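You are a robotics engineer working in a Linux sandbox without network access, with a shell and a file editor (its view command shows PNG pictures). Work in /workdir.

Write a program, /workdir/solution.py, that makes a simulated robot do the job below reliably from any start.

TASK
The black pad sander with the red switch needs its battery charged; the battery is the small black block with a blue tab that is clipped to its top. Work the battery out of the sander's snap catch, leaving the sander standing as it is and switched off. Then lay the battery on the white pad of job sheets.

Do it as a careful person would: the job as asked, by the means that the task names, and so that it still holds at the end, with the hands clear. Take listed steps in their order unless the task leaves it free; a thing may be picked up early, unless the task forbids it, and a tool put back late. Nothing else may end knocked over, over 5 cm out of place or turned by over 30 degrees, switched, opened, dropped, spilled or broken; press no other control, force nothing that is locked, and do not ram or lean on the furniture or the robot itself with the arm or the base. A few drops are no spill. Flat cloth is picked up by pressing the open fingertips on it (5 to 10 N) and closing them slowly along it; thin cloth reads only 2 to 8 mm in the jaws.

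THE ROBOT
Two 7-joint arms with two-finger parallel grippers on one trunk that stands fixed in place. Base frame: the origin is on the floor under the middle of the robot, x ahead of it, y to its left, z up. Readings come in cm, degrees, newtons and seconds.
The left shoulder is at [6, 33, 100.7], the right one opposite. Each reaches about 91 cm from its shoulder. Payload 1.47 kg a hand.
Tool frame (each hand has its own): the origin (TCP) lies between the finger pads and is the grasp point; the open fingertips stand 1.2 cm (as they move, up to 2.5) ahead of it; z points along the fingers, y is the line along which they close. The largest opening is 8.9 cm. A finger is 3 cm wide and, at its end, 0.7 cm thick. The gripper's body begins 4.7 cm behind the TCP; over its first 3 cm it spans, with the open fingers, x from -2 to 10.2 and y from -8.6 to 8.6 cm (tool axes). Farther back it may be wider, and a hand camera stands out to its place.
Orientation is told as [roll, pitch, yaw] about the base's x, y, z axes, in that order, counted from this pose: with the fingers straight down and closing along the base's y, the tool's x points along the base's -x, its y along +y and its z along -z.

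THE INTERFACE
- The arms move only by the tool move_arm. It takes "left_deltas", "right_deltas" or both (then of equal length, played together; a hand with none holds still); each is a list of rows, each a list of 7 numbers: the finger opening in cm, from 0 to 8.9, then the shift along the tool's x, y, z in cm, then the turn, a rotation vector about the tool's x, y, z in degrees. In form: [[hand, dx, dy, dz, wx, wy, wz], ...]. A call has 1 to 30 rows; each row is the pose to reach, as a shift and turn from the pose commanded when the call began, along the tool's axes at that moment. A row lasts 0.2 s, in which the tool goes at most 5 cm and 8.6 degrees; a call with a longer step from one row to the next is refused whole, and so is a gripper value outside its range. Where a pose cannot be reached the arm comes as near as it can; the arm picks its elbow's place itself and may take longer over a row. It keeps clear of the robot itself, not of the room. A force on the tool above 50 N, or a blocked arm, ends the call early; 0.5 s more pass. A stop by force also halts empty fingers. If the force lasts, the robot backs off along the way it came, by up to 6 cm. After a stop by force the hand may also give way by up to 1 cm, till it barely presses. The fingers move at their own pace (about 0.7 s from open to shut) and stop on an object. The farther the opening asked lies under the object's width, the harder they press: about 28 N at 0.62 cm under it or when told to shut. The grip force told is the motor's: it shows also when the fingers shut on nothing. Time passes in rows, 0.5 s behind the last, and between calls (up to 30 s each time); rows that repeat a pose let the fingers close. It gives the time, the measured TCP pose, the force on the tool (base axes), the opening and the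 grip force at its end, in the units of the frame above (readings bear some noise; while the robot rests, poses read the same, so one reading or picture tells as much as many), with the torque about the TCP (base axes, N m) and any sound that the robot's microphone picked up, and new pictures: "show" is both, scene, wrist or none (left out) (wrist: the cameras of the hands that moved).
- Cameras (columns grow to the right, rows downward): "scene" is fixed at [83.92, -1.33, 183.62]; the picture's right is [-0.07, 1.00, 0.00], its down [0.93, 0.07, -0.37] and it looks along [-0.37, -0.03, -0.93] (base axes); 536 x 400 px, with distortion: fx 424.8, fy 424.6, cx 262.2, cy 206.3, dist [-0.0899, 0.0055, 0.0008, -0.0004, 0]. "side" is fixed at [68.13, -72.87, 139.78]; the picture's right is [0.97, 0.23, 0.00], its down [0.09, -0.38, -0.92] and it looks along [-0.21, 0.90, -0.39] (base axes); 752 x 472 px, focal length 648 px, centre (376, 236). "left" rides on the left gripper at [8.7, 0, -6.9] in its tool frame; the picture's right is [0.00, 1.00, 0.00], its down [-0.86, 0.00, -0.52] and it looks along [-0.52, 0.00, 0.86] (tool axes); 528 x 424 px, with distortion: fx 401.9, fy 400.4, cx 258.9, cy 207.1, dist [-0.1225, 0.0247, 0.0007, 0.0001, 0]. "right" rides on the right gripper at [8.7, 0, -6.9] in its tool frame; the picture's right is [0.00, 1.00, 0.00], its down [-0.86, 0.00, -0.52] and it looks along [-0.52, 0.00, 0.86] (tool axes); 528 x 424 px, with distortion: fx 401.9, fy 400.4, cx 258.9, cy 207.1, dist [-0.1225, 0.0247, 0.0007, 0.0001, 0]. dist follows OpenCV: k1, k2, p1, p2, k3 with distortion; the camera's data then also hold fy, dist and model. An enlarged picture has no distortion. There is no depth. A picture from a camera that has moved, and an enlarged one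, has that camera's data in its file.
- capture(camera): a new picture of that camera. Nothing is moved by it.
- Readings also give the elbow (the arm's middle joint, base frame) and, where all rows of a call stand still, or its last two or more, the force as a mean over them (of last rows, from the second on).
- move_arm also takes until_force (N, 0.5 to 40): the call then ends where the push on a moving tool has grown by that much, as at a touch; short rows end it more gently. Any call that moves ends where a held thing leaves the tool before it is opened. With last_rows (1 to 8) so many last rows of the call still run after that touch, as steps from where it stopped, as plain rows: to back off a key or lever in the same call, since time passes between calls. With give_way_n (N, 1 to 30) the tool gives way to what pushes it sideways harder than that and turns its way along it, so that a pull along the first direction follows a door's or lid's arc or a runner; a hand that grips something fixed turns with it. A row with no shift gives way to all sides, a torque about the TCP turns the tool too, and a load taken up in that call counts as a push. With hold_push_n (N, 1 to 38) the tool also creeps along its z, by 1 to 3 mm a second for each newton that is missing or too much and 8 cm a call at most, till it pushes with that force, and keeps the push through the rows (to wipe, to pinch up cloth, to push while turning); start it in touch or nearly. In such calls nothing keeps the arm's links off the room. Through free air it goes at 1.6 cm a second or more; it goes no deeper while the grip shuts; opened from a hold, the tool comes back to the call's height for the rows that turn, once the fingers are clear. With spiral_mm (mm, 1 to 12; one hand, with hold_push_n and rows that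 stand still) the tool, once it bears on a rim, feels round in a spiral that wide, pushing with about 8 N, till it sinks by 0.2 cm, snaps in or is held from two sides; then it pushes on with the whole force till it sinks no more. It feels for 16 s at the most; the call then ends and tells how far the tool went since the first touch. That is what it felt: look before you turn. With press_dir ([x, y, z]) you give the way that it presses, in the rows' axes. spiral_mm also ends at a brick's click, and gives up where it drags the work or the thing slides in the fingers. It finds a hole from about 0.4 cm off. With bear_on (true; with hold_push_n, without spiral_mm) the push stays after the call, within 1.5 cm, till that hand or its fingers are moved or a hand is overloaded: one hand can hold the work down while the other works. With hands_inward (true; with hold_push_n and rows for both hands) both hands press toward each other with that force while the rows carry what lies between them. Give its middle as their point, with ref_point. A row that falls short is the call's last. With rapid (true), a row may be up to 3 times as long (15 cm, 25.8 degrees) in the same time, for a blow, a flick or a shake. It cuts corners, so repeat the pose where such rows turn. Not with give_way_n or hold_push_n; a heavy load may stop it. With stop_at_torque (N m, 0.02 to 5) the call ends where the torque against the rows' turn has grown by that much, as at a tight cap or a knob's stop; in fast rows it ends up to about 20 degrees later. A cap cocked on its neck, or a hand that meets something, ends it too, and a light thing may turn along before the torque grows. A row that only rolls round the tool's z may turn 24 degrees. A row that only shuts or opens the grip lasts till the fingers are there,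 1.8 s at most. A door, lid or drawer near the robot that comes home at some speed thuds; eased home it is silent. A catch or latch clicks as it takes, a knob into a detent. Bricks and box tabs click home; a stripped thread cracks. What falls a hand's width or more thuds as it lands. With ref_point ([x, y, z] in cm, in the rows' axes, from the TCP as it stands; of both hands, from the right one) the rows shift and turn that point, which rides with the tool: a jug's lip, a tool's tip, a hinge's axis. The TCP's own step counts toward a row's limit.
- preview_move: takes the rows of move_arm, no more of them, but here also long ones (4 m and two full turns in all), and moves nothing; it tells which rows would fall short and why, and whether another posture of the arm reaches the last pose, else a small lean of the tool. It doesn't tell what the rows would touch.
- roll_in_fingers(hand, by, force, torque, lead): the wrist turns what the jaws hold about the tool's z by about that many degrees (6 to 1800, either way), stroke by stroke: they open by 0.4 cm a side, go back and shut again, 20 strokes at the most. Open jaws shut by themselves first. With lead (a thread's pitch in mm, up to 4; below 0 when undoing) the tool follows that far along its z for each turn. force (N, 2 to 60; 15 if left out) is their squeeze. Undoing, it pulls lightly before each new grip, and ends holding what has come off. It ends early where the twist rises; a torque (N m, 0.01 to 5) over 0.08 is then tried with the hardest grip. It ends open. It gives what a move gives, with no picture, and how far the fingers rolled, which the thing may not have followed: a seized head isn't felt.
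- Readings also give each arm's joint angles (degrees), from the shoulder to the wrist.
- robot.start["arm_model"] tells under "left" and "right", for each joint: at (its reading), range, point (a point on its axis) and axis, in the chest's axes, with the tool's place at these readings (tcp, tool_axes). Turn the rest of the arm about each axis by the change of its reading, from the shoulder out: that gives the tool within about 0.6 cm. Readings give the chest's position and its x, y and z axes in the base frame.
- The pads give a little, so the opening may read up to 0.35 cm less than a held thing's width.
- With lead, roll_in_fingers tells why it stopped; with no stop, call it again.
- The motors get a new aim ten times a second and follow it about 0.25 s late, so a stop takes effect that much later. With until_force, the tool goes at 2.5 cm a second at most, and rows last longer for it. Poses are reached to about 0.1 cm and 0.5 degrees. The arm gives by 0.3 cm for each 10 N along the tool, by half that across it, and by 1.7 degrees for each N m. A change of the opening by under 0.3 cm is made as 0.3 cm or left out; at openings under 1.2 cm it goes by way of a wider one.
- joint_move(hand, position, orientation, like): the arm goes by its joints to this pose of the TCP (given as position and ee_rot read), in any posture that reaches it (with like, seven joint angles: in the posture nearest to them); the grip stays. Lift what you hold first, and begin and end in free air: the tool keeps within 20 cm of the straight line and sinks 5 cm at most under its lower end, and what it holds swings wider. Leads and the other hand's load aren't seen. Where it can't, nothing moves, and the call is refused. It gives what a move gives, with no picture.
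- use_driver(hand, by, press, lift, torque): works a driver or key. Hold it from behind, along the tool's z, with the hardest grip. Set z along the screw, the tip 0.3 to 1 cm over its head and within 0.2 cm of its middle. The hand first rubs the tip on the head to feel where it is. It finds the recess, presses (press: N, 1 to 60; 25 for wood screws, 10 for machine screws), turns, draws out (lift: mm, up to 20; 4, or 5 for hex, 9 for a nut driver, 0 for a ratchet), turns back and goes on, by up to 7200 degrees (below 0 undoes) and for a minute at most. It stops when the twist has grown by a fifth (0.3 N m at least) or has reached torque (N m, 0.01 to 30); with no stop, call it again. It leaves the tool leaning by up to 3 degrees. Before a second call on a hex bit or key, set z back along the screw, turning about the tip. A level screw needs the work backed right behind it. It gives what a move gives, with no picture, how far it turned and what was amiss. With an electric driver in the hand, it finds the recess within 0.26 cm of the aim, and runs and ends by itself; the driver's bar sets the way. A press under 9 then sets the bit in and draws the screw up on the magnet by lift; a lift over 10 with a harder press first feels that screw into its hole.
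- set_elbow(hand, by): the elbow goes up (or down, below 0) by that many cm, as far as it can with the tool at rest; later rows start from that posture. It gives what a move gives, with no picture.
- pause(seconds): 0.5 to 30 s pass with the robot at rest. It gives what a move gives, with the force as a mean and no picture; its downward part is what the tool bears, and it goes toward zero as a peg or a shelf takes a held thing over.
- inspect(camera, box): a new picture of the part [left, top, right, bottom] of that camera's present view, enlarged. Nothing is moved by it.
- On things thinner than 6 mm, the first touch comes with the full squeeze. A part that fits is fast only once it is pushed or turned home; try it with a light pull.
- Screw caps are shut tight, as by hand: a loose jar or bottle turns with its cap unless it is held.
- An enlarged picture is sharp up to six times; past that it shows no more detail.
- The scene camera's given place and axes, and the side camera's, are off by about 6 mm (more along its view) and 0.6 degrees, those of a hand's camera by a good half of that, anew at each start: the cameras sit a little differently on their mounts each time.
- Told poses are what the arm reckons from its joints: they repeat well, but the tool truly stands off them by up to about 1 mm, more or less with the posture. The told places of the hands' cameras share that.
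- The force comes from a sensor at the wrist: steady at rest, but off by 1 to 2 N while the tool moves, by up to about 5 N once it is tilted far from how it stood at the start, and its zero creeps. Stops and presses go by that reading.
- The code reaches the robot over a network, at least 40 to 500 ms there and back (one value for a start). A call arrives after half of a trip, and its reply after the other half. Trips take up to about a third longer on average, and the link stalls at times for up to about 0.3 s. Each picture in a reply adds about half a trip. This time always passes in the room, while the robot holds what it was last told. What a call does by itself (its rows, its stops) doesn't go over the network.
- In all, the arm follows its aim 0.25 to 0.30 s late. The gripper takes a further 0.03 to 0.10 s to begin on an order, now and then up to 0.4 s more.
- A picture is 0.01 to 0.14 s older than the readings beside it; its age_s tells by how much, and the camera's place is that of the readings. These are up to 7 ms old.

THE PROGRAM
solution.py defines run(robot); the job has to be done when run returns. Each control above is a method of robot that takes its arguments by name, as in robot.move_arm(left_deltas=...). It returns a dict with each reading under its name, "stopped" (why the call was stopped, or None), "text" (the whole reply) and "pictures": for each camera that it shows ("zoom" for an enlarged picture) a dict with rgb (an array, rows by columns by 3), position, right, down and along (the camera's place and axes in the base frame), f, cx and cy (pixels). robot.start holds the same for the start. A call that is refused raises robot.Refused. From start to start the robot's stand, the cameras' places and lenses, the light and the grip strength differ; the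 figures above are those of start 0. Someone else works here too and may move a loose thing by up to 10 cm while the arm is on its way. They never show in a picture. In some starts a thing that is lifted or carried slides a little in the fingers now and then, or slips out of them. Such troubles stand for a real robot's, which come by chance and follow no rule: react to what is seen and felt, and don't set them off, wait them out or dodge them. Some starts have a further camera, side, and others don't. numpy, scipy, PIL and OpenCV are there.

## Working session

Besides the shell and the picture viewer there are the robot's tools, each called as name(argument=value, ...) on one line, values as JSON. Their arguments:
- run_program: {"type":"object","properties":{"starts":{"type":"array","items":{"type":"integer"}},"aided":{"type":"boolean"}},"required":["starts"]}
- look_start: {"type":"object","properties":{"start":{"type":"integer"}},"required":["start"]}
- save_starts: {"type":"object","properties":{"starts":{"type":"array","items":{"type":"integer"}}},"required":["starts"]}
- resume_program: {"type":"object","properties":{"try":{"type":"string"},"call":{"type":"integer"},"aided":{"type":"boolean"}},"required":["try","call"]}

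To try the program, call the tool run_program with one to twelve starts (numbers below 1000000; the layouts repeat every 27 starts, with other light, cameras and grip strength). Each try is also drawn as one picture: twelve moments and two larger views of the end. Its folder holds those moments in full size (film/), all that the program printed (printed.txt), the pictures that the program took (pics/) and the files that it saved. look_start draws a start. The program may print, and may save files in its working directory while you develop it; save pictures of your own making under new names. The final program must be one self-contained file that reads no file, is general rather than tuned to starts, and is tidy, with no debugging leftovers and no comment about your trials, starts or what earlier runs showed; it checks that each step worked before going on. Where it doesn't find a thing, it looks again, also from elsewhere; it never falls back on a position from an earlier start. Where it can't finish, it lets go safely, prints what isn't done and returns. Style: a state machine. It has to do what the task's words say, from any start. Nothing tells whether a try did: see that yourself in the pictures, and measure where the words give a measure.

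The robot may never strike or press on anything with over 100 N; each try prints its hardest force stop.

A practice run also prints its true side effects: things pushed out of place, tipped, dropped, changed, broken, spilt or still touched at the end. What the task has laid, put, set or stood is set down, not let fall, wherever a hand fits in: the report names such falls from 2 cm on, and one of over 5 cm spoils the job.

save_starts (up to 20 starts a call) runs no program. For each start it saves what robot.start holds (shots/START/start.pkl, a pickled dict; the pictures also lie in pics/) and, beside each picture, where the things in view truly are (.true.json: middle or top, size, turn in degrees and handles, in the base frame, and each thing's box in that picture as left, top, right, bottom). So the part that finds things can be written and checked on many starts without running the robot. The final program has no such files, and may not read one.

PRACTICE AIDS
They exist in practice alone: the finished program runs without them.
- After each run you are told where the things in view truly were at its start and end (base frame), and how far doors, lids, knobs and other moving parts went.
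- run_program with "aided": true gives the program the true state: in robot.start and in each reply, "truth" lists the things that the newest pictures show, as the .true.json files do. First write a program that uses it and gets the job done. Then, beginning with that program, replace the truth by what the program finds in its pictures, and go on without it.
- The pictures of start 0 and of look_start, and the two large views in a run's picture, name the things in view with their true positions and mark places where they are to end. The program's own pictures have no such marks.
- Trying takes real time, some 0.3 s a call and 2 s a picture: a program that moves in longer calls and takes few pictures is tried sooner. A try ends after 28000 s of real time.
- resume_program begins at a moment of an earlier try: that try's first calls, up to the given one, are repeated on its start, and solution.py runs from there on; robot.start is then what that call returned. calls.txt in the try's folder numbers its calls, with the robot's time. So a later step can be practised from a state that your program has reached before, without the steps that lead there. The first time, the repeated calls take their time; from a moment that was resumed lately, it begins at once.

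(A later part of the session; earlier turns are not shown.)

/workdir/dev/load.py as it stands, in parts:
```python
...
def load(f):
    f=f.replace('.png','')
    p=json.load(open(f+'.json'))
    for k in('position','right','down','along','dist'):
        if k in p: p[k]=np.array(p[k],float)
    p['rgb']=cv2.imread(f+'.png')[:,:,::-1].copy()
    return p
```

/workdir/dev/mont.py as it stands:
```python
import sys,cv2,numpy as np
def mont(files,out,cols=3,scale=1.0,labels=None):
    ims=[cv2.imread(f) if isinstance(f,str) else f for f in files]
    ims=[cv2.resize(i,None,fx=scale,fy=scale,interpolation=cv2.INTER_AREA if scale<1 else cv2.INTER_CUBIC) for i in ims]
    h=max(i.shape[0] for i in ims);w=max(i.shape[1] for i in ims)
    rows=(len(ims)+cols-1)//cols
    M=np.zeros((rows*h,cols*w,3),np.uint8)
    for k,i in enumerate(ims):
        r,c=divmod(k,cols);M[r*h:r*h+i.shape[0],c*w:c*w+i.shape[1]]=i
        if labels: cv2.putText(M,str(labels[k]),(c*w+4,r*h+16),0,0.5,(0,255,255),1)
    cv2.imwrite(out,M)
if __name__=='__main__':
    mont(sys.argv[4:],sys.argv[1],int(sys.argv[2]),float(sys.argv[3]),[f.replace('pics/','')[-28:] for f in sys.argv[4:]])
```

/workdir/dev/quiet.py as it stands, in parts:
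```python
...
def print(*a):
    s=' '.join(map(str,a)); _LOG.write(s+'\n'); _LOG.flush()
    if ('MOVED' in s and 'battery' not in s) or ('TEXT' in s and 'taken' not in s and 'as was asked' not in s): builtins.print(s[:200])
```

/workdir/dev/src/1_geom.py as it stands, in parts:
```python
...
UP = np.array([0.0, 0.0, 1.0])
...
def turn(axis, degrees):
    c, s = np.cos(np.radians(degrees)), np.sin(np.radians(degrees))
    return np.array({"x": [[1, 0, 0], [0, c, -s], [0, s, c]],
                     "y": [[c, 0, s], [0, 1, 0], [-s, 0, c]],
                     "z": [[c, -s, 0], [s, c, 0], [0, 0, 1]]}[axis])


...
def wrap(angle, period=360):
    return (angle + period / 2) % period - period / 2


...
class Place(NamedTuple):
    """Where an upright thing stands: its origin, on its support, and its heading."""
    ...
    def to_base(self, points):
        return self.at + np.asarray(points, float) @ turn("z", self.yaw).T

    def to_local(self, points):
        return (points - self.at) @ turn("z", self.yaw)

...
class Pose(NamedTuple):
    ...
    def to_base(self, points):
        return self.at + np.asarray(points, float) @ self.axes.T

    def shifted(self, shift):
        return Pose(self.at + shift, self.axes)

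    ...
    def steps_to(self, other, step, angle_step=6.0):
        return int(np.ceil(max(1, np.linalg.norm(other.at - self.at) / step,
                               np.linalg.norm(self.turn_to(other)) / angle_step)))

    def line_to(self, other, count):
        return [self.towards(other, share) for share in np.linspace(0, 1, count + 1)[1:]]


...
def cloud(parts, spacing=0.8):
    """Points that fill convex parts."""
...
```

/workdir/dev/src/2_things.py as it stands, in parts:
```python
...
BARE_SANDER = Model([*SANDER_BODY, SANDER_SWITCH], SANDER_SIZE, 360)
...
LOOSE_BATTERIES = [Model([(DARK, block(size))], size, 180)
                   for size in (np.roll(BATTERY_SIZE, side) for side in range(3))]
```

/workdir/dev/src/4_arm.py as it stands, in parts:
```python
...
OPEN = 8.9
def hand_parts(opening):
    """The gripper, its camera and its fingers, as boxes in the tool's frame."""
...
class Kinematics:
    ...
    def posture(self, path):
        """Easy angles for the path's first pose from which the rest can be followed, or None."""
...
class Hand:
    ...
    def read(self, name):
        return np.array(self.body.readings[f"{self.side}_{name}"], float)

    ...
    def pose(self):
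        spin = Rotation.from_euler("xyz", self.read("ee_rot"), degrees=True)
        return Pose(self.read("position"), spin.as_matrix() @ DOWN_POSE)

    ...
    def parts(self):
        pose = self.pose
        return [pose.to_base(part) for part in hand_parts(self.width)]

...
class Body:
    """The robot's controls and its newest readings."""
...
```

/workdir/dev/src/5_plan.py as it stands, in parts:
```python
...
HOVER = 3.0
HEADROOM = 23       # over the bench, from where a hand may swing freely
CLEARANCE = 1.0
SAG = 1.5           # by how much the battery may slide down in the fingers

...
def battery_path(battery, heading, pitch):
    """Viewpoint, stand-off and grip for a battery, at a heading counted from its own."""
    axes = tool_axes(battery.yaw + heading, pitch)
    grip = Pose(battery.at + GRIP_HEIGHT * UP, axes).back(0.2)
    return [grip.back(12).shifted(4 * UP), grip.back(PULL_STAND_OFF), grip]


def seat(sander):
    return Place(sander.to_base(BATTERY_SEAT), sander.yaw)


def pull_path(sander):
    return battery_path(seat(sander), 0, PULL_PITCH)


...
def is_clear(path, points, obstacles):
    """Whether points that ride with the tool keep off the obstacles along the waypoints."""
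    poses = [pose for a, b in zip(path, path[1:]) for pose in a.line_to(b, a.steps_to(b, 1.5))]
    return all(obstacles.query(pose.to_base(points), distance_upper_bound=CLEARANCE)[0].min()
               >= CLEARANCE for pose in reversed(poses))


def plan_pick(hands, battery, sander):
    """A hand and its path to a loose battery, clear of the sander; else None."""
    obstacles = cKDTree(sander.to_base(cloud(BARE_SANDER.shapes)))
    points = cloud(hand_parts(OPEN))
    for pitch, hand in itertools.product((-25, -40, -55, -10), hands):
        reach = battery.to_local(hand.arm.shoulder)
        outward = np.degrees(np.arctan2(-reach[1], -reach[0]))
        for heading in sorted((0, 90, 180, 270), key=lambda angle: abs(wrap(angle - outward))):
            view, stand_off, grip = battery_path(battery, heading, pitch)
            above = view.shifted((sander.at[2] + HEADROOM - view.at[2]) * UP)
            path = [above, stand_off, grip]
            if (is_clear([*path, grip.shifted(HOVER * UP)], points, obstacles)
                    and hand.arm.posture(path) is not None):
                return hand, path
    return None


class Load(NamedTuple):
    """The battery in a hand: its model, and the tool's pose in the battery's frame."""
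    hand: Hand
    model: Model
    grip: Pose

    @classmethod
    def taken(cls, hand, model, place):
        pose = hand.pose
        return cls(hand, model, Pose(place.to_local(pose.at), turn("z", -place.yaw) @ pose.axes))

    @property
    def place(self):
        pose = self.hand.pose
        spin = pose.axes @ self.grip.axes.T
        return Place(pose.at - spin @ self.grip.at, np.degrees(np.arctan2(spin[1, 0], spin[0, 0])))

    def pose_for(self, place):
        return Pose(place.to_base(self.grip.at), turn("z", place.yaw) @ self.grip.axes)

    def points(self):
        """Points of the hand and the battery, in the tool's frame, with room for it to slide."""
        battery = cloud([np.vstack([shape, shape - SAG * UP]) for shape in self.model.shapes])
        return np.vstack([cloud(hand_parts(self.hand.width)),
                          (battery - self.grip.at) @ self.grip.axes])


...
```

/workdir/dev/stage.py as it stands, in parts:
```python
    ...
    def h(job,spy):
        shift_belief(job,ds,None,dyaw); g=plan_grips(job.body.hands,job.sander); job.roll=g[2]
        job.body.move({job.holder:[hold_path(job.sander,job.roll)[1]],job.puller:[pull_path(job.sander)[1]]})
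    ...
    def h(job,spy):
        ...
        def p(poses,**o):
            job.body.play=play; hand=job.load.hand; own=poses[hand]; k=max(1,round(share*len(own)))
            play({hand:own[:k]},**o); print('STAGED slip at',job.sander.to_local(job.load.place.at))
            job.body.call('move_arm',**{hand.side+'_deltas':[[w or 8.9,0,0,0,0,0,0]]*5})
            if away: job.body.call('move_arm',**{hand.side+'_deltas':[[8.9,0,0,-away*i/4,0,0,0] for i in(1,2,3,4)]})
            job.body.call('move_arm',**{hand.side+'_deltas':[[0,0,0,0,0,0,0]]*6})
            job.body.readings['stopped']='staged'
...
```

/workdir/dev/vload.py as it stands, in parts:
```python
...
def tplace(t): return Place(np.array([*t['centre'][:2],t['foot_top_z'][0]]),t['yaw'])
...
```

run_program(starts=[0,1,2,3,4,5,6,7,8,9,10,11], aided=true)

```text
start 0: the program ran to its end; ended at 100 s after 61 calls; force stops 0; side effects: none; picture: runs/014_start0/film.png
truly, at the start (base frame, cm): pad sander middle [66.0, -9.5, 98.1], turned -45.0 degrees; sander battery middle [62.7, -6.1, 103.4], turned -45.0 degrees; pad of job sheets middle [77.8, 4.3, 92.4], turned -135.0 degrees; sander switch middle [66.8, -10.2, 104.6], slid to 0.0 (shut 0.0, open 1.0)
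truly, at the end (base frame, cm): pad sander middle [66.2, -9.3, 98.1], turned -44.0 degrees; sander battery middle [77.9, 4.0, 94.5], turned -38.0 degrees; pad of job sheets middle [77.8, 4.3, 92.4], turned -135.0 degrees; sander switch middle [66.9, -10.0, 104.6], slid to 0.0 (shut 0.0, open 1.0)
truly, parts that move: sander switch slides from 0 (shut) to 10 (open) mm: 0 at the start, 0 to 0 on the way, 0 at the end
FIND APPROACH ALIGN HOLD GRIP PULL STAGED slip at [-4.75 -0.06 13.66] The battery has left the fingers. CHECK APPROACH ALIGN HOLD GRIP PULL CARRY CARRY AIM LAY CHECK Done: the battery lies on the pad. 99.8

start 1: the program ran to its end; ended at 34 s after 18 calls; force stops 0; side effects: sander is still touched; sander/battery is still touched; picture: runs/014_start1/film.png
truly, at the start (base frame, cm): pad sander middle [62.5, -5.9, 98.1], turned -45.0 degrees; sander battery middle [59.1, -2.5, 103.4], turned -45.0 degrees; pad of job sheets middle [74.2, 7.8, 92.4], turned -135.0 degrees; sander switch middle [63.2, -6.6, 104.6], slid to 0.0 (shut 0.0, open 1.0)
truly, at the end (base frame, cm): pad sander middle [62.5, -5.9, 98.1], turned -45.0 degrees; sander battery middle [59.0, -2.6, 107.4], turned -45.0 degrees; pad of job sheets middle [74.2, 7.8, 92.4], turned -135.0 degrees; sander switch middle [63.3, -6.6, 104.6], slid to 0.0 (shut 0.0, open 1.0)
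truly, parts that move: sander switch slides from 0 (shut) to 10 (open) mm: 0 at the start, 0 to 0 on the way, 0 at the end
FIND APPROACH ALIGN HOLD GRIP PULL CARRY Traceback (most recent call last):
  File "solution.py", line 1177, in run
    try: job.run()
         ~~~~~~~^^
  File "solution.py", line 867, in run
    state = getattr(self, state.name.lower())()
  File "solution.py", line 1169, in g
    t0=time.process_time(); r=m(); T=spy.T; o=f'   cpu {time.process_time()-t0:.1f}'
                              ~^^
  File "solution.py", line 1057, in carry
    self.release_sander()
    ~~~~~~~~~~~~~~~~~~~^^
  File "solution.py", line 944, in release_sander
    self.back_off(self.holder, HOLD_STAND_OFF)
    ~~~~~~~~~~~~~^^^^^^^^^^^^^^^^^^^^^^^^^^^^^
  File "solution.py", line 938, in back_off
    hand.set_fingers(OPEN)
    ~~~~~~~~~~~~~~~~^^^^^^
  File "solution.py", line 612, in set_fingers
    self.body.play({self: [self.pose] * 6})
    ~~~~~~~~~~~~~~^^^^^^^^^^^^^^^^^^^^^^^^^
  File "solution.py", line 1202, in p
    job.body.play=play; hand=job.load.hand; own=poses[hand]; k=max(1,round(share*len(own)))
                                                ~~~~~^^^^^^
KeyError: <<run_path>.Hand object at 0x7f97dbece510>
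 33.5

start 2: the program ran to its end; ended at 29 s after 18 calls; force stops 0; side effects: sander is still touched; sander/battery is still touched; picture: runs/014_start2/film.png
truly, at the start (base frame, cm): pad sander middle [59.0, -9.5, 98.1], turned -45.0 degrees; sander battery middle [55.6, -6.1, 103.4], turned -45.0 degrees; pad of job sheets middle [70.7, 4.3, 92.4], turned -135.0 degrees; sander switch middle [59.7, -10.2, 104.6], slid to 0.0 (shut 0.0, open 1.0)
truly, at the end (base frame, cm): pad sander middle [58.9, -9.4, 98.1], turned -44.0 degrees; sander battery middle [55.6, -6.2, 107.4], turned -45.0 degrees; pad of job sheets middle [70.7, 4.3, 92.4], turned -135.0 degrees; sander switch middle [59.6, -10.1, 104.6], slid to 0.0 (shut 0.0, open 1.0)
truly, parts that move: sander switch slides from 0 (shut) to 10 (open) mm: 0 at the start, 0 to 0 on the way, 0 at the end
FIND APPROACH ALIGN HOLD GRIP PULL CARRY Traceback (most recent call last):
  File "solution.py", line 1177, in run
    try: job.run()
         ~~~~~~~^^
  File "solution.py", line 867, in run
    state = getattr(self, state.name.lower())()
  File "solution.py", line 1169, in g
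    t0=time.process_time(); r=m(); T=spy.T; o=f'   cpu {time.process_time()-t0:.1f}'
                              ~^^
  File "solution.py", line 1057, in carry
    self.release_sander()
    ~~~~~~~~~~~~~~~~~~~^^
  File "solution.py", line 944, in release_sander
    self.back_off(self.holder, HOLD_STAND_OFF)
    ~~~~~~~~~~~~~^^^^^^^^^^^^^^^^^^^^^^^^^^^^^
  File "solution.py", line 938, in back_off
    hand.set_fingers(OPEN)
    ~~~~~~~~~~~~~~~~^^^^^^
  File "solution.py", line 612, in set_fingers
    self.body.play({self: [self.pose] * 6})
    ~~~~~~~~~~~~~~^^^^^^^^^^^^^^^^^^^^^^^^^
  File "solution.py", line 1202, in p
    job.body.play=play; hand=job.load.hand; own=poses[hand]; k=max(1,round(share*len(own)))
                                                ~~~~~^^^^^^
KeyError: <<run_path>.Hand object at 0x7f0d4874e510>
 29.4

start 3: the program ran to its end; ended at 65 s after 31 calls; force stops 0; side effects: sander/battery was dropped, not set down; sander battery was let fall 10 cm into its place; picture: runs/014_start3/film.png
truly, at the start (base frame, cm): pad sander middle [66.0, -9.5, 98.1], turned -45.0 degrees; sander battery middle [62.7, -6.1, 103.4], turned -45.0 degrees; pad of job sheets middle [77.8, 4.3, 92.4], turned -135.0 degrees; sander switch middle [66.8, -10.2, 104.6], slid to 0.0 (shut 0.0, open 1.0)
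truly, at the end (base frame, cm): pad sander middle [66.1, -9.3, 98.1], turned -45.0 degrees; sander battery middle [72.0, 2.8, 94.5], turned -40.0 degrees; pad of job sheets middle [77.8, 4.3, 92.4], turned -135.0 degrees; sander switch middle [66.9, -10.0, 104.6], slid to 0.0 (shut 0.0, open 1.0)
truly, parts that move: sander switch slides from 0 (shut) to 10 (open) mm: 0 at the start, 0 to 0 on the way, 0 at the end
FIND APPROACH ALIGN HOLD GRIP PULL CARRY STAGED slip at [-4.04 12.94 11.84] The battery has left the fingers. CHECK PICK NOT DONE: the battery isn't known to lie on the pad; could not pick the battery up again (no hand can get at it). 65.2

start 4: the program ran to its end; ended at 48 s after 31 calls; force stops 0; side effects: sander/battery was dropped, not set down; sander battery was let fall 7 cm into its place; picture: runs/014_start4/film.png
truly, at the start (base frame, cm): pad sander middle [62.5, -5.9, 98.1], turned -45.0 degrees; sander battery middle [59.1, -2.5, 103.4], turned -45.0 degrees; pad of job sheets middle [74.2, 7.8, 92.4], turned -135.0 degrees; sander switch middle [63.2, -6.6, 104.6], slid to 0.0 (shut 0.0, open 1.0)
truly, at the end (base frame, cm): pad sander middle [62.5, -6.0, 98.1], turned -45.0 degrees; sander battery middle [71.9, 7.3, 94.5], turned -50.0 degrees; pad of job sheets middle [74.2, 7.8, 92.4], turned -135.0 degrees; sander switch middle [63.2, -6.7, 104.6], slid to 0.0 (shut 0.0, open 1.0)
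truly, parts that move: sander switch slides from 0 (shut) to 10 (open) mm: 0 at the start, 0 to 0 on the way, 0 at the end
FIND APPROACH ALIGN HOLD GRIP PULL CARRY STAGED slip at [-3.1  15.79  7.72] The battery has left the fingers. CHECK Done: the battery lies on the pad. 47.8

start 5: the program ran to its end; ended at 57 s after 31 calls; force stops 0; side effects: none; picture: runs/014_start5/film.png
truly, at the start (base frame, cm): pad sander middle [59.0, -9.5, 98.1], turned -45.0 degrees; sander battery middle [55.6, -6.1, 103.4], turned -45.0 degrees; pad of job sheets middle [70.7, 4.3, 92.4], turned -135.0 degrees; sander switch middle [59.7, -10.2, 104.6], slid to 0.0 (shut 0.0, open 1.0)
truly, at the end (base frame, cm): pad sander middle [59.0, -9.1, 98.1], turned -43.0 degrees; sander battery middle [68.7, 2.2, 94.5], turned -47.0 degrees; pad of job sheets middle [70.7, 4.2, 92.4], turned -135.0 degrees; sander switch middle [59.8, -9.8, 104.6], slid to -0.0 (shut 0.0, open 1.0)
truly, parts that move: sander switch slides from 0 (shut) to 10 (open) mm: 0 at the start, 0 to 0 on the way, -0 at the end
FIND APPROACH ALIGN HOLD GRIP PULL CARRY STAGED slip at [-1.06 17.52  3.73] The battery has left the fingers. CHECK Done: the battery lies on the pad. 56.6

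start 6: the program ran to its end; ended at 97 s after 69 calls; force stops 0; side effects: none; picture: runs/014_start6/film.png
truly, at the start (base frame, cm): pad sander middle [66.0, -9.5, 98.1], turned -45.0 degrees; sander battery middle [62.7, -6.1, 103.4], turned -45.0 degrees; pad of job sheets middle [77.8, 4.3, 92.4], turned -135.0 degrees; sander switch middle [66.8, -10.2, 104.6], slid to 0.0 (shut 0.0, open 1.0)
truly, at the end (base frame, cm): pad sander middle [65.9, -9.5, 98.1], turned -45.0 degrees; sander battery middle [77.5, 4.1, 94.5], turned -45.0 degrees; pad of job sheets middle [77.8, 4.3, 92.4], turned -135.0 degrees; sander switch middle [66.6, -10.2, 104.6], slid to -0.0 (shut 0.0, open 1.0)
truly, parts that move: sander switch slides from 0 (shut) to 10 (open) mm: 0 at the start, 0 to 0 on the way, -0 at the end
FIND APPROACH ALIGN HOLD GRIP PULL STAGED slip at [-4.76  0.03  9.71] The battery has left the fingers. CHECK APPROACH ALIGN HOLD GRIP PULL CARRY CARRY AIM LAY CHECK Done: the battery lies on the pad. 96.5

start 7: the program ran to its end; ended at 97 s after 54 calls; force stops 0; side effects: none; picture: runs/014_start7/film.png
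truly, at the start (base frame, cm): pad sander middle [62.5, -5.9, 98.1], turned -45.0 degrees; sander battery middle [59.1, -2.5, 103.4], turned -45.0 degrees; pad of job sheets middle [74.2, 7.8, 92.4], turned -135.0 degrees; sander switch middle [63.2, -6.6, 104.6], slid to 0.0 (shut 0.0, open 1.0)
truly, at the end (base frame, cm): pad sander middle [62.7, -5.7, 98.1], turned -44.0 degrees; sander battery middle [74.5, 8.0, 94.5], turned -46.0 degrees; pad of job sheets middle [74.9, 7.9, 92.4], turned -135.0 degrees; sander switch middle [63.4, -6.4, 104.6], slid to 0.0 (shut 0.0, open 1.0)
truly, parts that move: sander switch slides from 0 (shut) to 10 (open) mm: 0 at the start, 0 to 0 on the way, 0 at the end; fan filter louvre turns from 0 (shut) to 80 (open) degrees: -0 at the start, -0 to -0 on the way, -0 at the end
FIND APPROACH ALIGN HOLD GRIP PULL CARRY AIM LAY CHECK PICK CARRY AIM LAY CHECK Done: the battery lies on the pad. 96.6

start 8: the program ran to its end; ended at 102 s after 72 calls; force stops 0; side effects: none; picture: runs/014_start8/film.png
truly, at the start (base frame, cm): pad sander middle [59.0, -9.5, 98.1], turned -45.0 degrees; sander battery middle [55.6, -6.1, 103.4], turned -45.0 degrees; pad of job sheets middle [70.7, 4.3, 92.4], turned -135.0 degrees; sander switch middle [59.7, -10.2, 104.6], slid to 0.0 (shut 0.0, open 1.0)
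truly, at the end (base frame, cm): pad sander middle [59.1, -9.3, 98.1], turned -45.0 degrees; sander battery middle [70.6, 4.3, 94.5], turned -38.0 degrees; pad of job sheets middle [70.7, 4.3, 92.4], turned -135.0 degrees; sander switch middle [59.8, -10.0, 104.6], slid to -0.0 (shut 0.0, open 1.0)
truly, parts that move: sander switch slides from 0 (shut) to 10 (open) mm: 0 at the start, 0 to 0 on the way, -0 at the end
FIND APPROACH ALIGN HOLD GRIP PULL CARRY CARRY AIM LAY CHECK PICK PICK CARRY AIM LAY CHECK Done: the battery lies on the pad. 101.8

start 9: the program ran to its end; ended at 52 s after 36 calls; force stops 0; side effects: none; picture: runs/014_start9/film.png
truly, at the start (base frame, cm): pad sander middle [62.5, -5.9, 98.1], turned -45.0 degrees; sander battery middle [59.1, -2.5, 103.4], turned -45.0 degrees; pad of job sheets middle [74.2, 7.8, 92.4], turned -135.0 degrees; sander switch middle [63.2, -6.6, 104.6], slid to 0.0 (shut 0.0, open 1.0)
truly, at the end (base frame, cm): pad sander middle [62.5, -5.9, 98.1], turned -45.0 degrees; sander battery middle [74.1, 7.4, 94.5], turned -44.0 degrees; pad of job sheets middle [74.2, 7.8, 92.4], turned -135.0 degrees; sander switch middle [63.2, -6.6, 104.6], slid to 0.0 (shut 0.0, open 1.0)
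truly, parts that move: sander switch slides from 0 (shut) to 10 (open) mm: 0 at the start, 0 to 0 on the way, 0 at the end
FIND APPROACH ALIGN HOLD GRIP PULL CARRY CARRY AIM LAY CHECK Done: the battery lies on the pad. 51.7

start 10: the program ran to its end; ended at 66 s after 45 calls; force stops 0; side effects: none; picture: runs/014_start10/film.png
truly, at the start (base frame, cm): pad sander middle [59.0, -9.5, 98.1], turned -45.0 degrees; sander battery middle [55.6, -6.1, 103.4], turned -45.0 degrees; pad of job sheets middle [70.7, 4.3, 92.4], turned -135.0 degrees; sander switch middle [59.7, -10.2, 104.6], slid to 0.0 (shut 0.0, open 1.0)
truly, at the end (base frame, cm): pad sander middle [59.1, -9.2, 98.1], turned -45.0 degrees; sander battery middle [70.5, 4.0, 94.5], turned -45.0 degrees; pad of job sheets middle [70.7, 4.3, 92.4], turned -135.0 degrees; sander switch middle [59.8, -9.9, 104.6], slid to 0.0 (shut 0.0, open 1.0)
truly, parts that move: sander switch slides from 0 (shut) to 10 (open) mm: 0 at the start, 0 to 0 on the way, 0 at the end; fan filter louvre turns from 0 (shut) to 80 (open) degrees: -0 at the start, -0 to -0 on the way, -0 at the end
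FIND APPROACH ALIGN HOLD ALIGN ALIGN HOLD GRIP PULL CARRY CARRY AIM LAY CHECK Done: the battery lies on the pad. 66.0

start 11: the program ran to its end; ended at 87 s after 56 calls; force stops 0; side effects: none; picture: runs/014_start11/film.png
truly, at the start (base frame, cm): pad sander middle [62.5, -5.9, 98.1], turned -45.0 degrees; sander battery middle [59.1, -2.5, 103.4], turned -45.0 degrees; pad of job sheets middle [74.2, 7.8, 92.4], turned -135.0 degrees; sander switch middle [63.2, -6.6, 104.6], slid to 0.0 (shut 0.0, open 1.0)
truly, at the end (base frame, cm): pad sander middle [62.4, -6.0, 98.1], turned -45.0 degrees; sander battery middle [74.1, 8.0, 94.5], turned -45.0 degrees; pad of job sheets middle [74.2, 7.8, 92.4], turned -135.0 degrees; sander switch middle [63.2, -6.7, 104.6], slid to 0.0 (shut 0.0, open 1.0)
truly, parts that move: sander switch slides from 0 (shut) to 10 (open) mm: 0 at the start, 0 to 0 on the way, 0 at the end
FIND APPROACH ALIGN ALIGN ALIGN HOLD GRIP PULL CARRY AIM LAY CHECK Done: the battery lies on the pad. 86.5
```

```bash
cd /workdir; tail -n 22 runs/014_start3/trace.txt | cut -c1-200; echo; tail -n 42 runs/014_start7/trace.txt | cut -c1-200
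```

```text
   cpu 0.1  S[-0.32 -0.09  0.26] 1.3  P[ 0.55 -0.56  0.26] 0.9
  32.4 s  pull the battery out of the catch
      move_arm 36.6 left [62.33, -5.69, 108.67] [0.3, 54.7, 136.3] F[-0.1, -0.3, -2.2] w6.2 J[ 47.  12. -11. 107.  48.  10. -50.] ['heard: pop']
   cpu 0.0  S[-0.17 -0.09  0.26] 1.3  P[ 0.55 -0.56  0.26] 0.9
  36.6 s  carry the battery to the pad
      move_arm 39.6 left [71.9, 3.24, 106.82] [0.3, 54.7, 136.3] F[0.3, -0.4, -2.3] w6.2 J[ 31.  21. -10.  94.  61.  23. -69.] []
STAGED slip at [-4.04 12.94 11.84]
      move_arm 42.8 left [71.88, 3.25, 106.71] [0.3, 54.7, 136.3] F[0.0, -0.4, -0.2] w8.85 J[ 31.  21.  -9.  95.  61.  22. -69.] ['heard: thud']
      move_arm 45.6 left [71.9, 3.25, 106.72] [0.3, 54.8, 136.3] F[0.3, -0.6, -0.1] w0.0 J[ 31.  21.  -9.  95.  61.  22. -69.] []
The battery has left the fingers.
      move_arm 48.2 left [65.99, 8.9, 117.44] [0.1, 54.9, 136.2] F[0.4, -0.4, 0.1] w0.0 J[ 32.   2. -14. 103.  45.  31. -56.] []
      move_arm 51.0 left [65.99, 8.89, 117.48] [0.1, 54.9, 136.2] F[0.2, -0.5, 0.0] w8.89 J[ 32.   2. -14. 103.  46.  31. -56.] []
      move_arm 53.4 right [66.98, -10.58, 102.9] [-9.9, -9.7, 137.3] F[-0.1, 0.0, 0.1] w8.89 J[21. 35. -9. 61. 19. 82. 55.] []
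      move_arm 55.3 right [66.99, -12.28, 109.76] [-10.0, -9.6, 137.3] F[0.1, 0.1, 0.5] w8.89 J[17. 40. -8. 40. 19. 97. 57.] []
      move_arm 57.4 right [62.73, -19.19, 115.6] [-35.9, -8.1, 142.0] F[-0.4, 0.3, -0.4] w8.89 J[11.  5. -9. 90. 35. 69. 34.] []
   cpu 0.1  S[-0.24 -0.02  0.26] 1.3  P[ 0.55 -0.56  0.26] 0.9
  57.4 s  find where the battery lies
   cpu 1.9  S[-0.35  0.04  0.26] -0.3  P[ 0.19 -0.64  0.26] 1.1  B[-0.42  0.12] 1.2 [5.  6.2 3.4] tilt 0
  57.4 s  pick the battery up again
NOT DONE: the battery isn't known to lie on the pad; could not pick the battery up again (no hand can get at it).
      move_arm 63.5 left [66.02, 8.91, 122.92] [0.2, 54.8, 136.3] F[0.4, -0.2, 0.3] w8.89 J[ 31.   2. -14.  95.  39.  37. -48.] []
      move_arm 65.2 right [62.73, -19.12, 124.73] [-35.7, -8.1, 141.9] F[-0.4, 0.4, -0.4] w8.89 J[ 9. 11. -9. 69. 34. 83. 42.] []

      move_arm 34.4 left [59.33, -2.25, 108.75] [0.4, 55.0, 135.7] F[0.1, -0.1, -2.3] w6.19 J[ 55.   4. -20. 116.  55.  10. -58.] ['heard: pop']
   cpu 0.0  S[0.12 0.08 0.3 ] -0.6  P[ 0.14 -0.08  0.3 ] 0.4
  34.4 s  carry the battery to the pad
      move_arm 37.3 left [73.83, 7.81, 98.82] [0.5, 55.1, 135.7] F[0.0, -0.1, -2.0] w6.19 J[ 36.  28. -22.  95.  84.  29. -92.] []
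      move_arm 39.5 right [63.78, -7.13, 102.79] [-6.1, -9.7, 136.3] F[-0.3, 0.1, -0.1] w8.88 J[23. 33. -5. 63. 14. 84. 62.] []
      move_arm 41.2 right [64.14, -8.45, 109.67] [-6.1, -9.6, 136.3] F[-0.1, -0.2, -0.2] w8.88 J[20. 39. -4. 41. 14. 99. 63.] []
      move_arm 43.0 right [59.53, -15.73, 115.65] [-35.1, -8.2, 141.2] F[0.0, 0.6, -0.3] w8.88 J[13. -1. -6. 97. 32. 65. 40.] []
   cpu 0.1  S[0.12 0.08 0.3 ] -0.6  P[ 0.14 -0.08  0.3 ] 0.4
  43.0 s  see the pad under the battery
   cpu 0.3  S[0.12 0.08 0.3 ] -0.6  P[ 0.14 -0.08  0.3 ] 0.4
  43.0 s  set the battery down
      move_arm 46.2 left [80.17, 14.25, 98.74] [0.5, 55.0, 135.8] F[0.5, -0.4, -1.8] w6.19 J[ 26.  37. -23.  82.  81.  39. -89.] []
      move_arm 49.3 left [80.18, 14.25, 96.22] [0.6, 55.0, 135.9] F[0.3, -0.4, 0.4] w6.19 J[ 25.  39. -22.  82.  84.  38. -92.] ['stopped in row 12 (left hand): the force on the tool changed by as muc
      move_arm 51.5 left [80.13, 14.16, 96.22] [0.6, 55.0, 135.9] F[0.4, 0.1, 0.2] w8.84 J[ 25.  39. -22.  82.  84.  38. -92.] []
      move_arm 54.0 left [74.28, 19.91, 106.88] [0.6, 55.0, 135.9] F[0.5, -0.4, -0.2] w8.84 J[ 26.  20. -26.  95.  71.  43. -86.] []
   cpu 0.0  S[0.12 0.08 0.3 ] -0.6  P[ 0.14 -0.08  0.3 ] 0.4
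  54.0 s  find where the battery lies
   cpu 1.6  S[-0.45  0.41  0.3 ] -1.9  P[-0.17 -0.11  0.3 ] -0.2  B[0.4  0.24] -0.5 [5.  6.2 3.4] tilt 10
  54.0 s  pick the battery up again
      move_arm 58.9 right [59.49, -15.77, 127.2] [-35.2, -8.2, 141.1] F[-0.3, 0.1, -0.6] w8.88 J[11.  6. -6. 71. 31. 83. 48.] []
      joint_move 63.5 right [29.96, -11.46, 127.19] [0.0, -0.1, 0.3] F[0.2, 0.0, 0.0] w8.88 J[  39.  -16.    2.   81.    1.  115. -139.] []
      move_arm 65.0 left [74.3, 20.01, 115.32] [0.6, 54.9, 135.9] F[0.7, -0.4, 0.0] w8.84 J[ 26.  17. -28.  87.  61.  49. -73.] []
      joint_move 66.6 left [75.2, 20.03, 115.3] [0.0, 39.9, 134.5] F[0.6, -0.1, 0.1] w8.84 J[  3.  24.   0.  69.  30.  59. -51.] []
      move_arm 68.4 left [76.59, 18.62, 102.07] [-0.1, 40.1, 134.5] F[0.8, 0.2, 0.2] w8.84 J[  4.  28.   4.  84.  36.  41. -61.] []
      move_arm 75.5 left [80.55, 14.54, 94.88] [0.0, 40.0, 134.5] F[0.3, 0.2, 0.1] w8.84 J[  7.  42.   5.  74.  34.  36. -60.] []
      move_arm 77.9 left [80.64, 14.59, 95.2] [0.1, 40.0, 134.7] F[0.9, -0.1, 3.6] w6.68 J[  7.  41.   5.  74.  34.  36. -59.] []
      move_arm 79.4 left [80.62, 14.57, 97.87] [0.1, 39.9, 134.2] F[0.3, 0.0, -2.0] w6.68 J[  7.  40.   4.  72.  33.  39. -57.] []
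   cpu 1.7  S[ 0.45 -0.21  0.3 ] 0.5  P[ 0.39 -0.53  0.3 ] -0.2
  79.4 s  carry the battery to the pad
      move_arm 81.2 left [74.15, 8.09, 99.01] [0.1, 40.0, 134.2] F[0.1, -0.3, -1.5] w6.68 J[ 13.  29.   5.  89.  33.  31. -53.] []
   cpu 0.0  S[ 0.45 -0.21  0.3 ] 0.5  P[ 0.39 -0.53  0.3 ] -0.2
  81.2 s  see the pad under the battery
   cpu 0.3  S[ 0.45 -0.21  0.3 ] 0.5  P[ 0.39 -0.53  0.3 ] -0.2
  81.2 s  set the battery down
      move_arm 86.3 left [74.23, 8.11, 95.93] [-0.3, 40.2, 134.0] F[0.8, -0.2, 0.4] w6.68 J[ 12.  31.   7.  91.  35.  26. -56.] ['stopped in row 13 (left hand): the force on the tool changed by as muc
      move_arm 88.7 left [74.23, 8.12, 95.93] [0.3, 40.2, 134.4] F[0.5, 0.0, 0.4] w8.88 J[ 12.  31.   7.  91.  35.  27. -56.] []
      move_arm 91.1 left [69.64, 12.7, 108.5] [0.2, 39.9, 134.4] F[0.4, -0.1, -0.2] w8.88 J[  9.  14.   4.  95.  31.  41. -51.] []
   cpu 0.0  S[ 0.45 -0.21  0.3 ] 0.5  P[ 0.39 -0.53  0.3 ] -0.2
  91.1 s  find where the battery lies
   cpu 2.5  S[ 0.46 -0.19  0.3 ] 0.1  P[-0.05  0.17  0.3 ] 0.5  B[0.1  0.05] -0.5 [3.4 5.  6.2] tilt 0
Done: the battery lies on the pad.
      move_arm 96.6 left [69.64, 12.8, 117.69] [0.2, 39.9, 134.4] F[0.3, -0.1, 0.1] w8.88 J[  9.  14.   3.  80.  25.  54. -43.] []
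```

View /workdir/runs/014_start7/film.png

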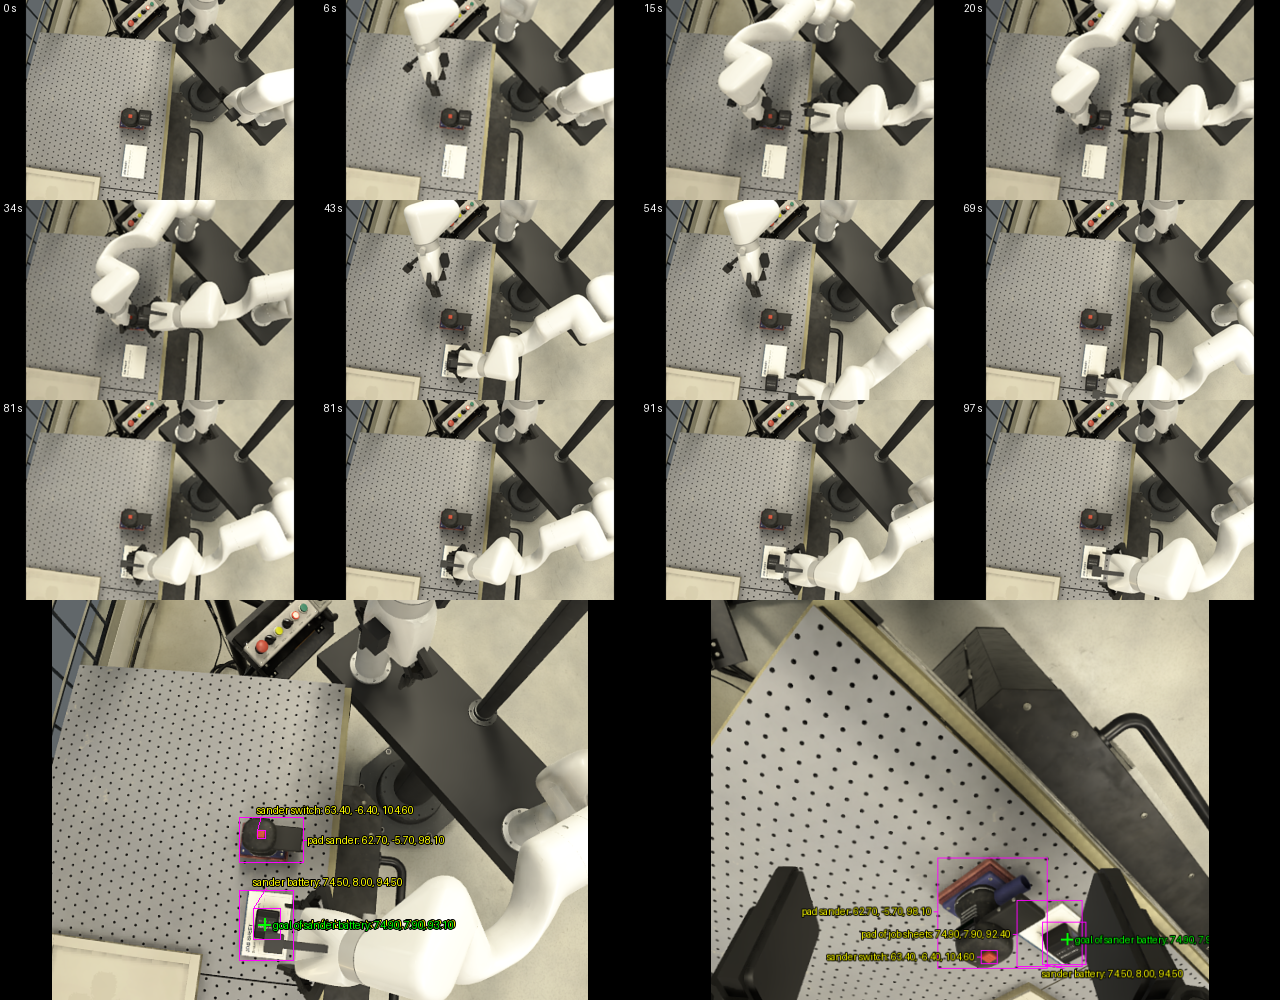

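```bash
cd /workdir/dev; cat > fake.py <<'EOF'
from vload import *
class FR:
    def __init__(s,start): s.start=start
def body_of(f,i):
    L=pickle.load(open(f'/workdir/runs/{f}/views.pkl','rb')); st=dict(L['start']); st['pictures']={}
    b=Body(FR(st)); e=L['log'][i]; b.readings.update(e['read']); return b,e,L
EOF
cat > q1.py <<'EOF'
from fake import *
b,e,L=body_of('014_start3',-1); T=e['truth']; P=tplace(T['pad sander']); B=tplace(T['sander battery']); print(P.to_local(B.at),B.yaw-P.yaw)
obst=cKDTree(P.to_base(cloud(BARE_SANDER.shapes))); pts=cloud(hand_parts(OPEN))
def gap(path,pts,obst):
    ps=[p for a,c in zip(path,path[1:]) for p in a.line_to(c,a.steps_to(c,1.5))]
    d=[obst.query(p.to_base(pts))[0] for p in ps]; k=np.argmin([x.min() for x in d]); return round(d[k].min(),1),k,len(ps),pts[d[k].argmin()]
for pitch in(-10,-25,-40,-55):
  for hd in(0,90,180,270):
    view,so,g=battery_path(B,hd,pitch); ab=view.shifted((P.at[2]+HEADROOM-view.at[2])*UP)
    print(pitch,hd,gap([ab,so,g,g.shifted(3*UP)],pts,obst),[h.arm.posture([ab,so,g]) is not None for h in b.hands],[h.arm.posture([g]) is not None for h in b.hands])
b,e,L=body_of('014_start1',-1); T=e['truth']; P=tplace(T['pad sander']); D=tplace(T['pad of job sheets']); l,r=b.hands
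b.readings['left_position']=(pull_path(P)[2].at).tolist(); b.readings['left_gripper_width']=6.2
ld=Load.taken(l,LOOSE_BATTERIES[0],seat(P)); here=l.pose.shifted(4*UP); hov=ld.pose_for(Place(D.at+3.8*UP,P.yaw)); aside=turn('z',P.yaw)@(0,12,0)
for nm,o in(('sander',P.to_base(cloud(BARE_SANDER.shapes))),('hand',cloud(r.parts(),1.5))):
    o=cKDTree(o); print(nm,gap([here,hov],ld.points(),o),gap([here,here.shifted(aside),hov],ld.points(),o),gap([here,here],ld.points(),o))
EOF
python3 q1.py
```

```text
[-4.38 12.73  0.8 ] 5.0
-10 0 (np.float64(1.4), np.int64(13), 17, array([-1.  ,  8.58, -4.4 ])) [False, False] [True, False]
-10 90 (np.float64(3.0), np.int64(14), 17, array([-5.8 ,  1.7 , -8.53])) [False, False] [False, False]
-10 180 (np.float64(1.5), np.int64(14), 17, array([-1.  , -8.58, -7.47])) [False, False] [False, False]
-10 270 (np.float64(1.6), np.int64(14), 17, array([10.6, -1.4, -6.2])) [False, False] [False, False]
-25 0 (np.float64(1.3), np.int64(13), 16, array([-1.  ,  8.58, -5.93])) [True, False] [True, False]
-25 90 (np.float64(0.7), np.int64(13), 16, array([ -5.8 ,   1.7 , -10.73])) [False, True] [False, True]
-25 180 (np.float64(1.1), np.int64(11), 16, array([-1.  , -8.58, -5.17])) [False, False] [False, False]
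-25 270 (np.float64(4.4), np.int64(13), 16, array([10.6, -1.4, -6.2])) [False, False] [False, False]
-40 0 (np.float64(1.3), np.int64(13), 17, array([ 1.  ,  8.58, -5.17])) [True, False] [True, True]
-40 90 (np.float64(0.0), np.int64(13), 17, array([-4.27,  1.7 , -9.27])) [False, True] [True, True]
-40 180 (np.float64(1.1), np.int64(15), 17, array([ 0.33, -8.58, -6.7 ])) [False, False] [False, False]
-40 270 (np.float64(7.4), np.int64(14), 17, array([10.6, -1.4, -6.2])) [False, False] [False, False]
-55 0 (np.float64(1.3), np.int64(17), 18, array([ 0.33,  8.58, -4.4 ])) [True, False] [True, True]
-55 90 (np.float64(0.0), np.int64(12), 18, array([-3.04,  2.23, -9.45])) [False, True] [True, True]
-55 180 (np.float64(1.1), np.int64(17), 18, array([ 1.  , -8.58, -5.93])) [False, False] [False, False]
-55 270 (np.float64(8.0), np.int64(15), 18, array([ 1.6 , -4.45,  1.2 ])) [False, False] [False, False]
sander (np.float64(0.1), np.int64(3), 14, array([-1.7 ,  2.89,  4.44])) (np.float64(1.0), np.int64(1), 17, array([-1.7 ,  2.89,  4.44])) (np.float64(1.4), np.int64(0), 1, array([-1.34,  0.04,  4.2 ]))
hand (np.float64(0.8), np.int64(5), 14, array([-0.48,  2.88,  3.57])) (np.float64(2.2), np.int64(0), 17, array([1.6 , 4.6 , 0.04])) (np.float64(2.1), np.int64(0), 1, array([1.6 , 3.1 , 0.04]))
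```

```bash
cd /workdir; python3 - <<'EOF'
p='dev/src/5_plan.py'; s=open(p).read()
s=s.replace("SAG = 1.5 ","SAG = 1.0 ")
a=s.index('def plan_pick'); b=s.index('class Load')
s=s[:a]+'''def plan_pick(hands, battery, sander):
    """A hand and its path to a loose battery, as square to it as the sander allows; else None."""
    obstacles = cKDTree(sander.to_base(cloud(BARE_SANDER.shapes)))
    points = cloud(hand_parts(OPEN))
    for skew, pitch, hand in itertools.product((0, 15, -15, 30, -30), (-40, -55, -25), hands):
        reach = -battery.to_local(hand.arm.shoulder)
        outward = np.degrees(np.arctan2(reach[1], reach[0]))
        for side in sorted((0, 90, 180, 270), key=lambda angle: abs(wrap(angle - outward)))[:2]:
            view, stand_off, grip = battery_path(battery, side + skew, pitch)
            above = view.shifted((sander.at[2] + HEADROOM - view.at[2]) * UP)
            path = [above, stand_off, grip]
            if (is_clear([*path, grip.shifted(HOVER * UP)], points, obstacles)
                    and hand.arm.posture(path) is not None):
                return hand, path
    return None


'''+s[b:]
open(p,'w').write(s)
EOF
cd dev; cat > q2.py <<'EOF'
from fake import *
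from multiprocessing import Pool
b,e,L=body_of('014_start3',-1)
def one(a):
    o,x,y,yaw=a; P=Place(np.array([*o,92.]),-45); t=time.process_time()
    B=Place(P.to_base([x,y,.8]),P.yaw+yaw)
    if cKDTree(P.to_base(cloud(BARE_SANDER.shapes))).query(B.to_base(cloud(LOOSE_BATTERIES[0].shapes)))[0].min()<.5: return ' x '
    r=plan_pick(b.hands,B,P)
    return ' . ' if r is None else r[0].side[0]+'%-2d'%(time.process_time()-t)
ys=(-14,-11,-8,0,7,8,9,10,11,12,14,18,26)
with Pool(2) as p:
  print(' '*22,*['%3d'%y for y in ys])
  for o in((66,-9.5),(59,-9.5)):
    for x in(-11,-7,-4.5,-1,4):
      for yaw in(0,35): print(str((o,x,yaw)).ljust(22),*p.map(one,[(o,x,y,yaw) for y in ys]),flush=True)
EOF
time python3 q2.py
```

```text
                       -14 -11  -8   0   7   8   9  10  11  12  14  18  26
((66, -9.5), -11, 0)   l0  l0  l0  l0  l0  l0  l0  l0  l0  l0  l0  l0  l0 
((66, -9.5), -11, 35)  l0  l0  l0  l0  l0  l0  l0  l0  l0  l0  l0  l0  l0 
((66, -9.5), -7, 0)    l0  l0  r0   x  l0  l0  l0  l0  l0  l0  l0  l0  l0 
((66, -9.5), -7, 35)   l0  l0  l0   x  l0  l0  l0  l0  l0  l0  l0  l0  l0 
((66, -9.5), -4.5, 0)  l0  r0  r0   x   x   .  l0  l0  l0  l0  l0  l0  l0 
((66, -9.5), -4.5, 35) l0  l0  l0   x   x  l0  l0  l0  l0  l0  l0  l0  l0 
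((66, -9.5), -1, 0)    l0  r0  r0   x   x   .   .  l0  l0  l0  l0  l0  l0 
((66, -9.5), -1, 35)   l0  l0   x   x   x   x  l0  l0  l0  l0  l0  l0  l0 
((66, -9.5), 4, 0)     l0  r0  r0   x   x   .   .   .  l0  l0  l0  l0  l0 
((66, -9.5), 4, 35)    l0  l0   x   x   x   x   .   .  l0  l0  l0  l0  l0 
((59, -9.5), -11, 0)   l0  l0  l0  l0  l0  l0  l0  l0  l0  l0  l0  l0  l0 
((59, -9.5), -11, 35)  l0  l0  l0  l0  l0  l0  l0  l0  l0  l0  l0  l0  l0 
((59, -9.5), -7, 0)    l0  l0  r0   x  l0  l0  l0  l0  l0  l0  l0  l0  l0 
((59, -9.5), -7, 35)   l0  l0  l0   x  l0  l0  l0  l0  l0  l0  l0  l0  l0 
((59, -9.5), -4.5, 0)  l0  r0  r0   x   x   .  l0  l0  l0  l0  l0  l0  l0 
((59, -9.5), -4.5, 35) l0  l0  l0   x   x  l0  l0  l0  l0  l0  l0  l0  l0 
((59, -9.5), -1, 0)    l0  r0  r0   x   x   .   .  l0  l0  l0  l0  l0  l0 
((59, -9.5), -1, 35)   l0  l0   x   x   x   x  l0  l0  l0  l0  l0  l0  l0 
((59, -9.5), 4, 0)     l0  r0  r0   x   x   .   .   .  l0  l0  l0  l0  l0 
((59, -9.5), 4, 35)    l0  l0   x   x   x   x   .   .  l0  l0  l0  l0  l0 
real	0m13.883s
user	0m26.691s
sys	0m0.153s
```

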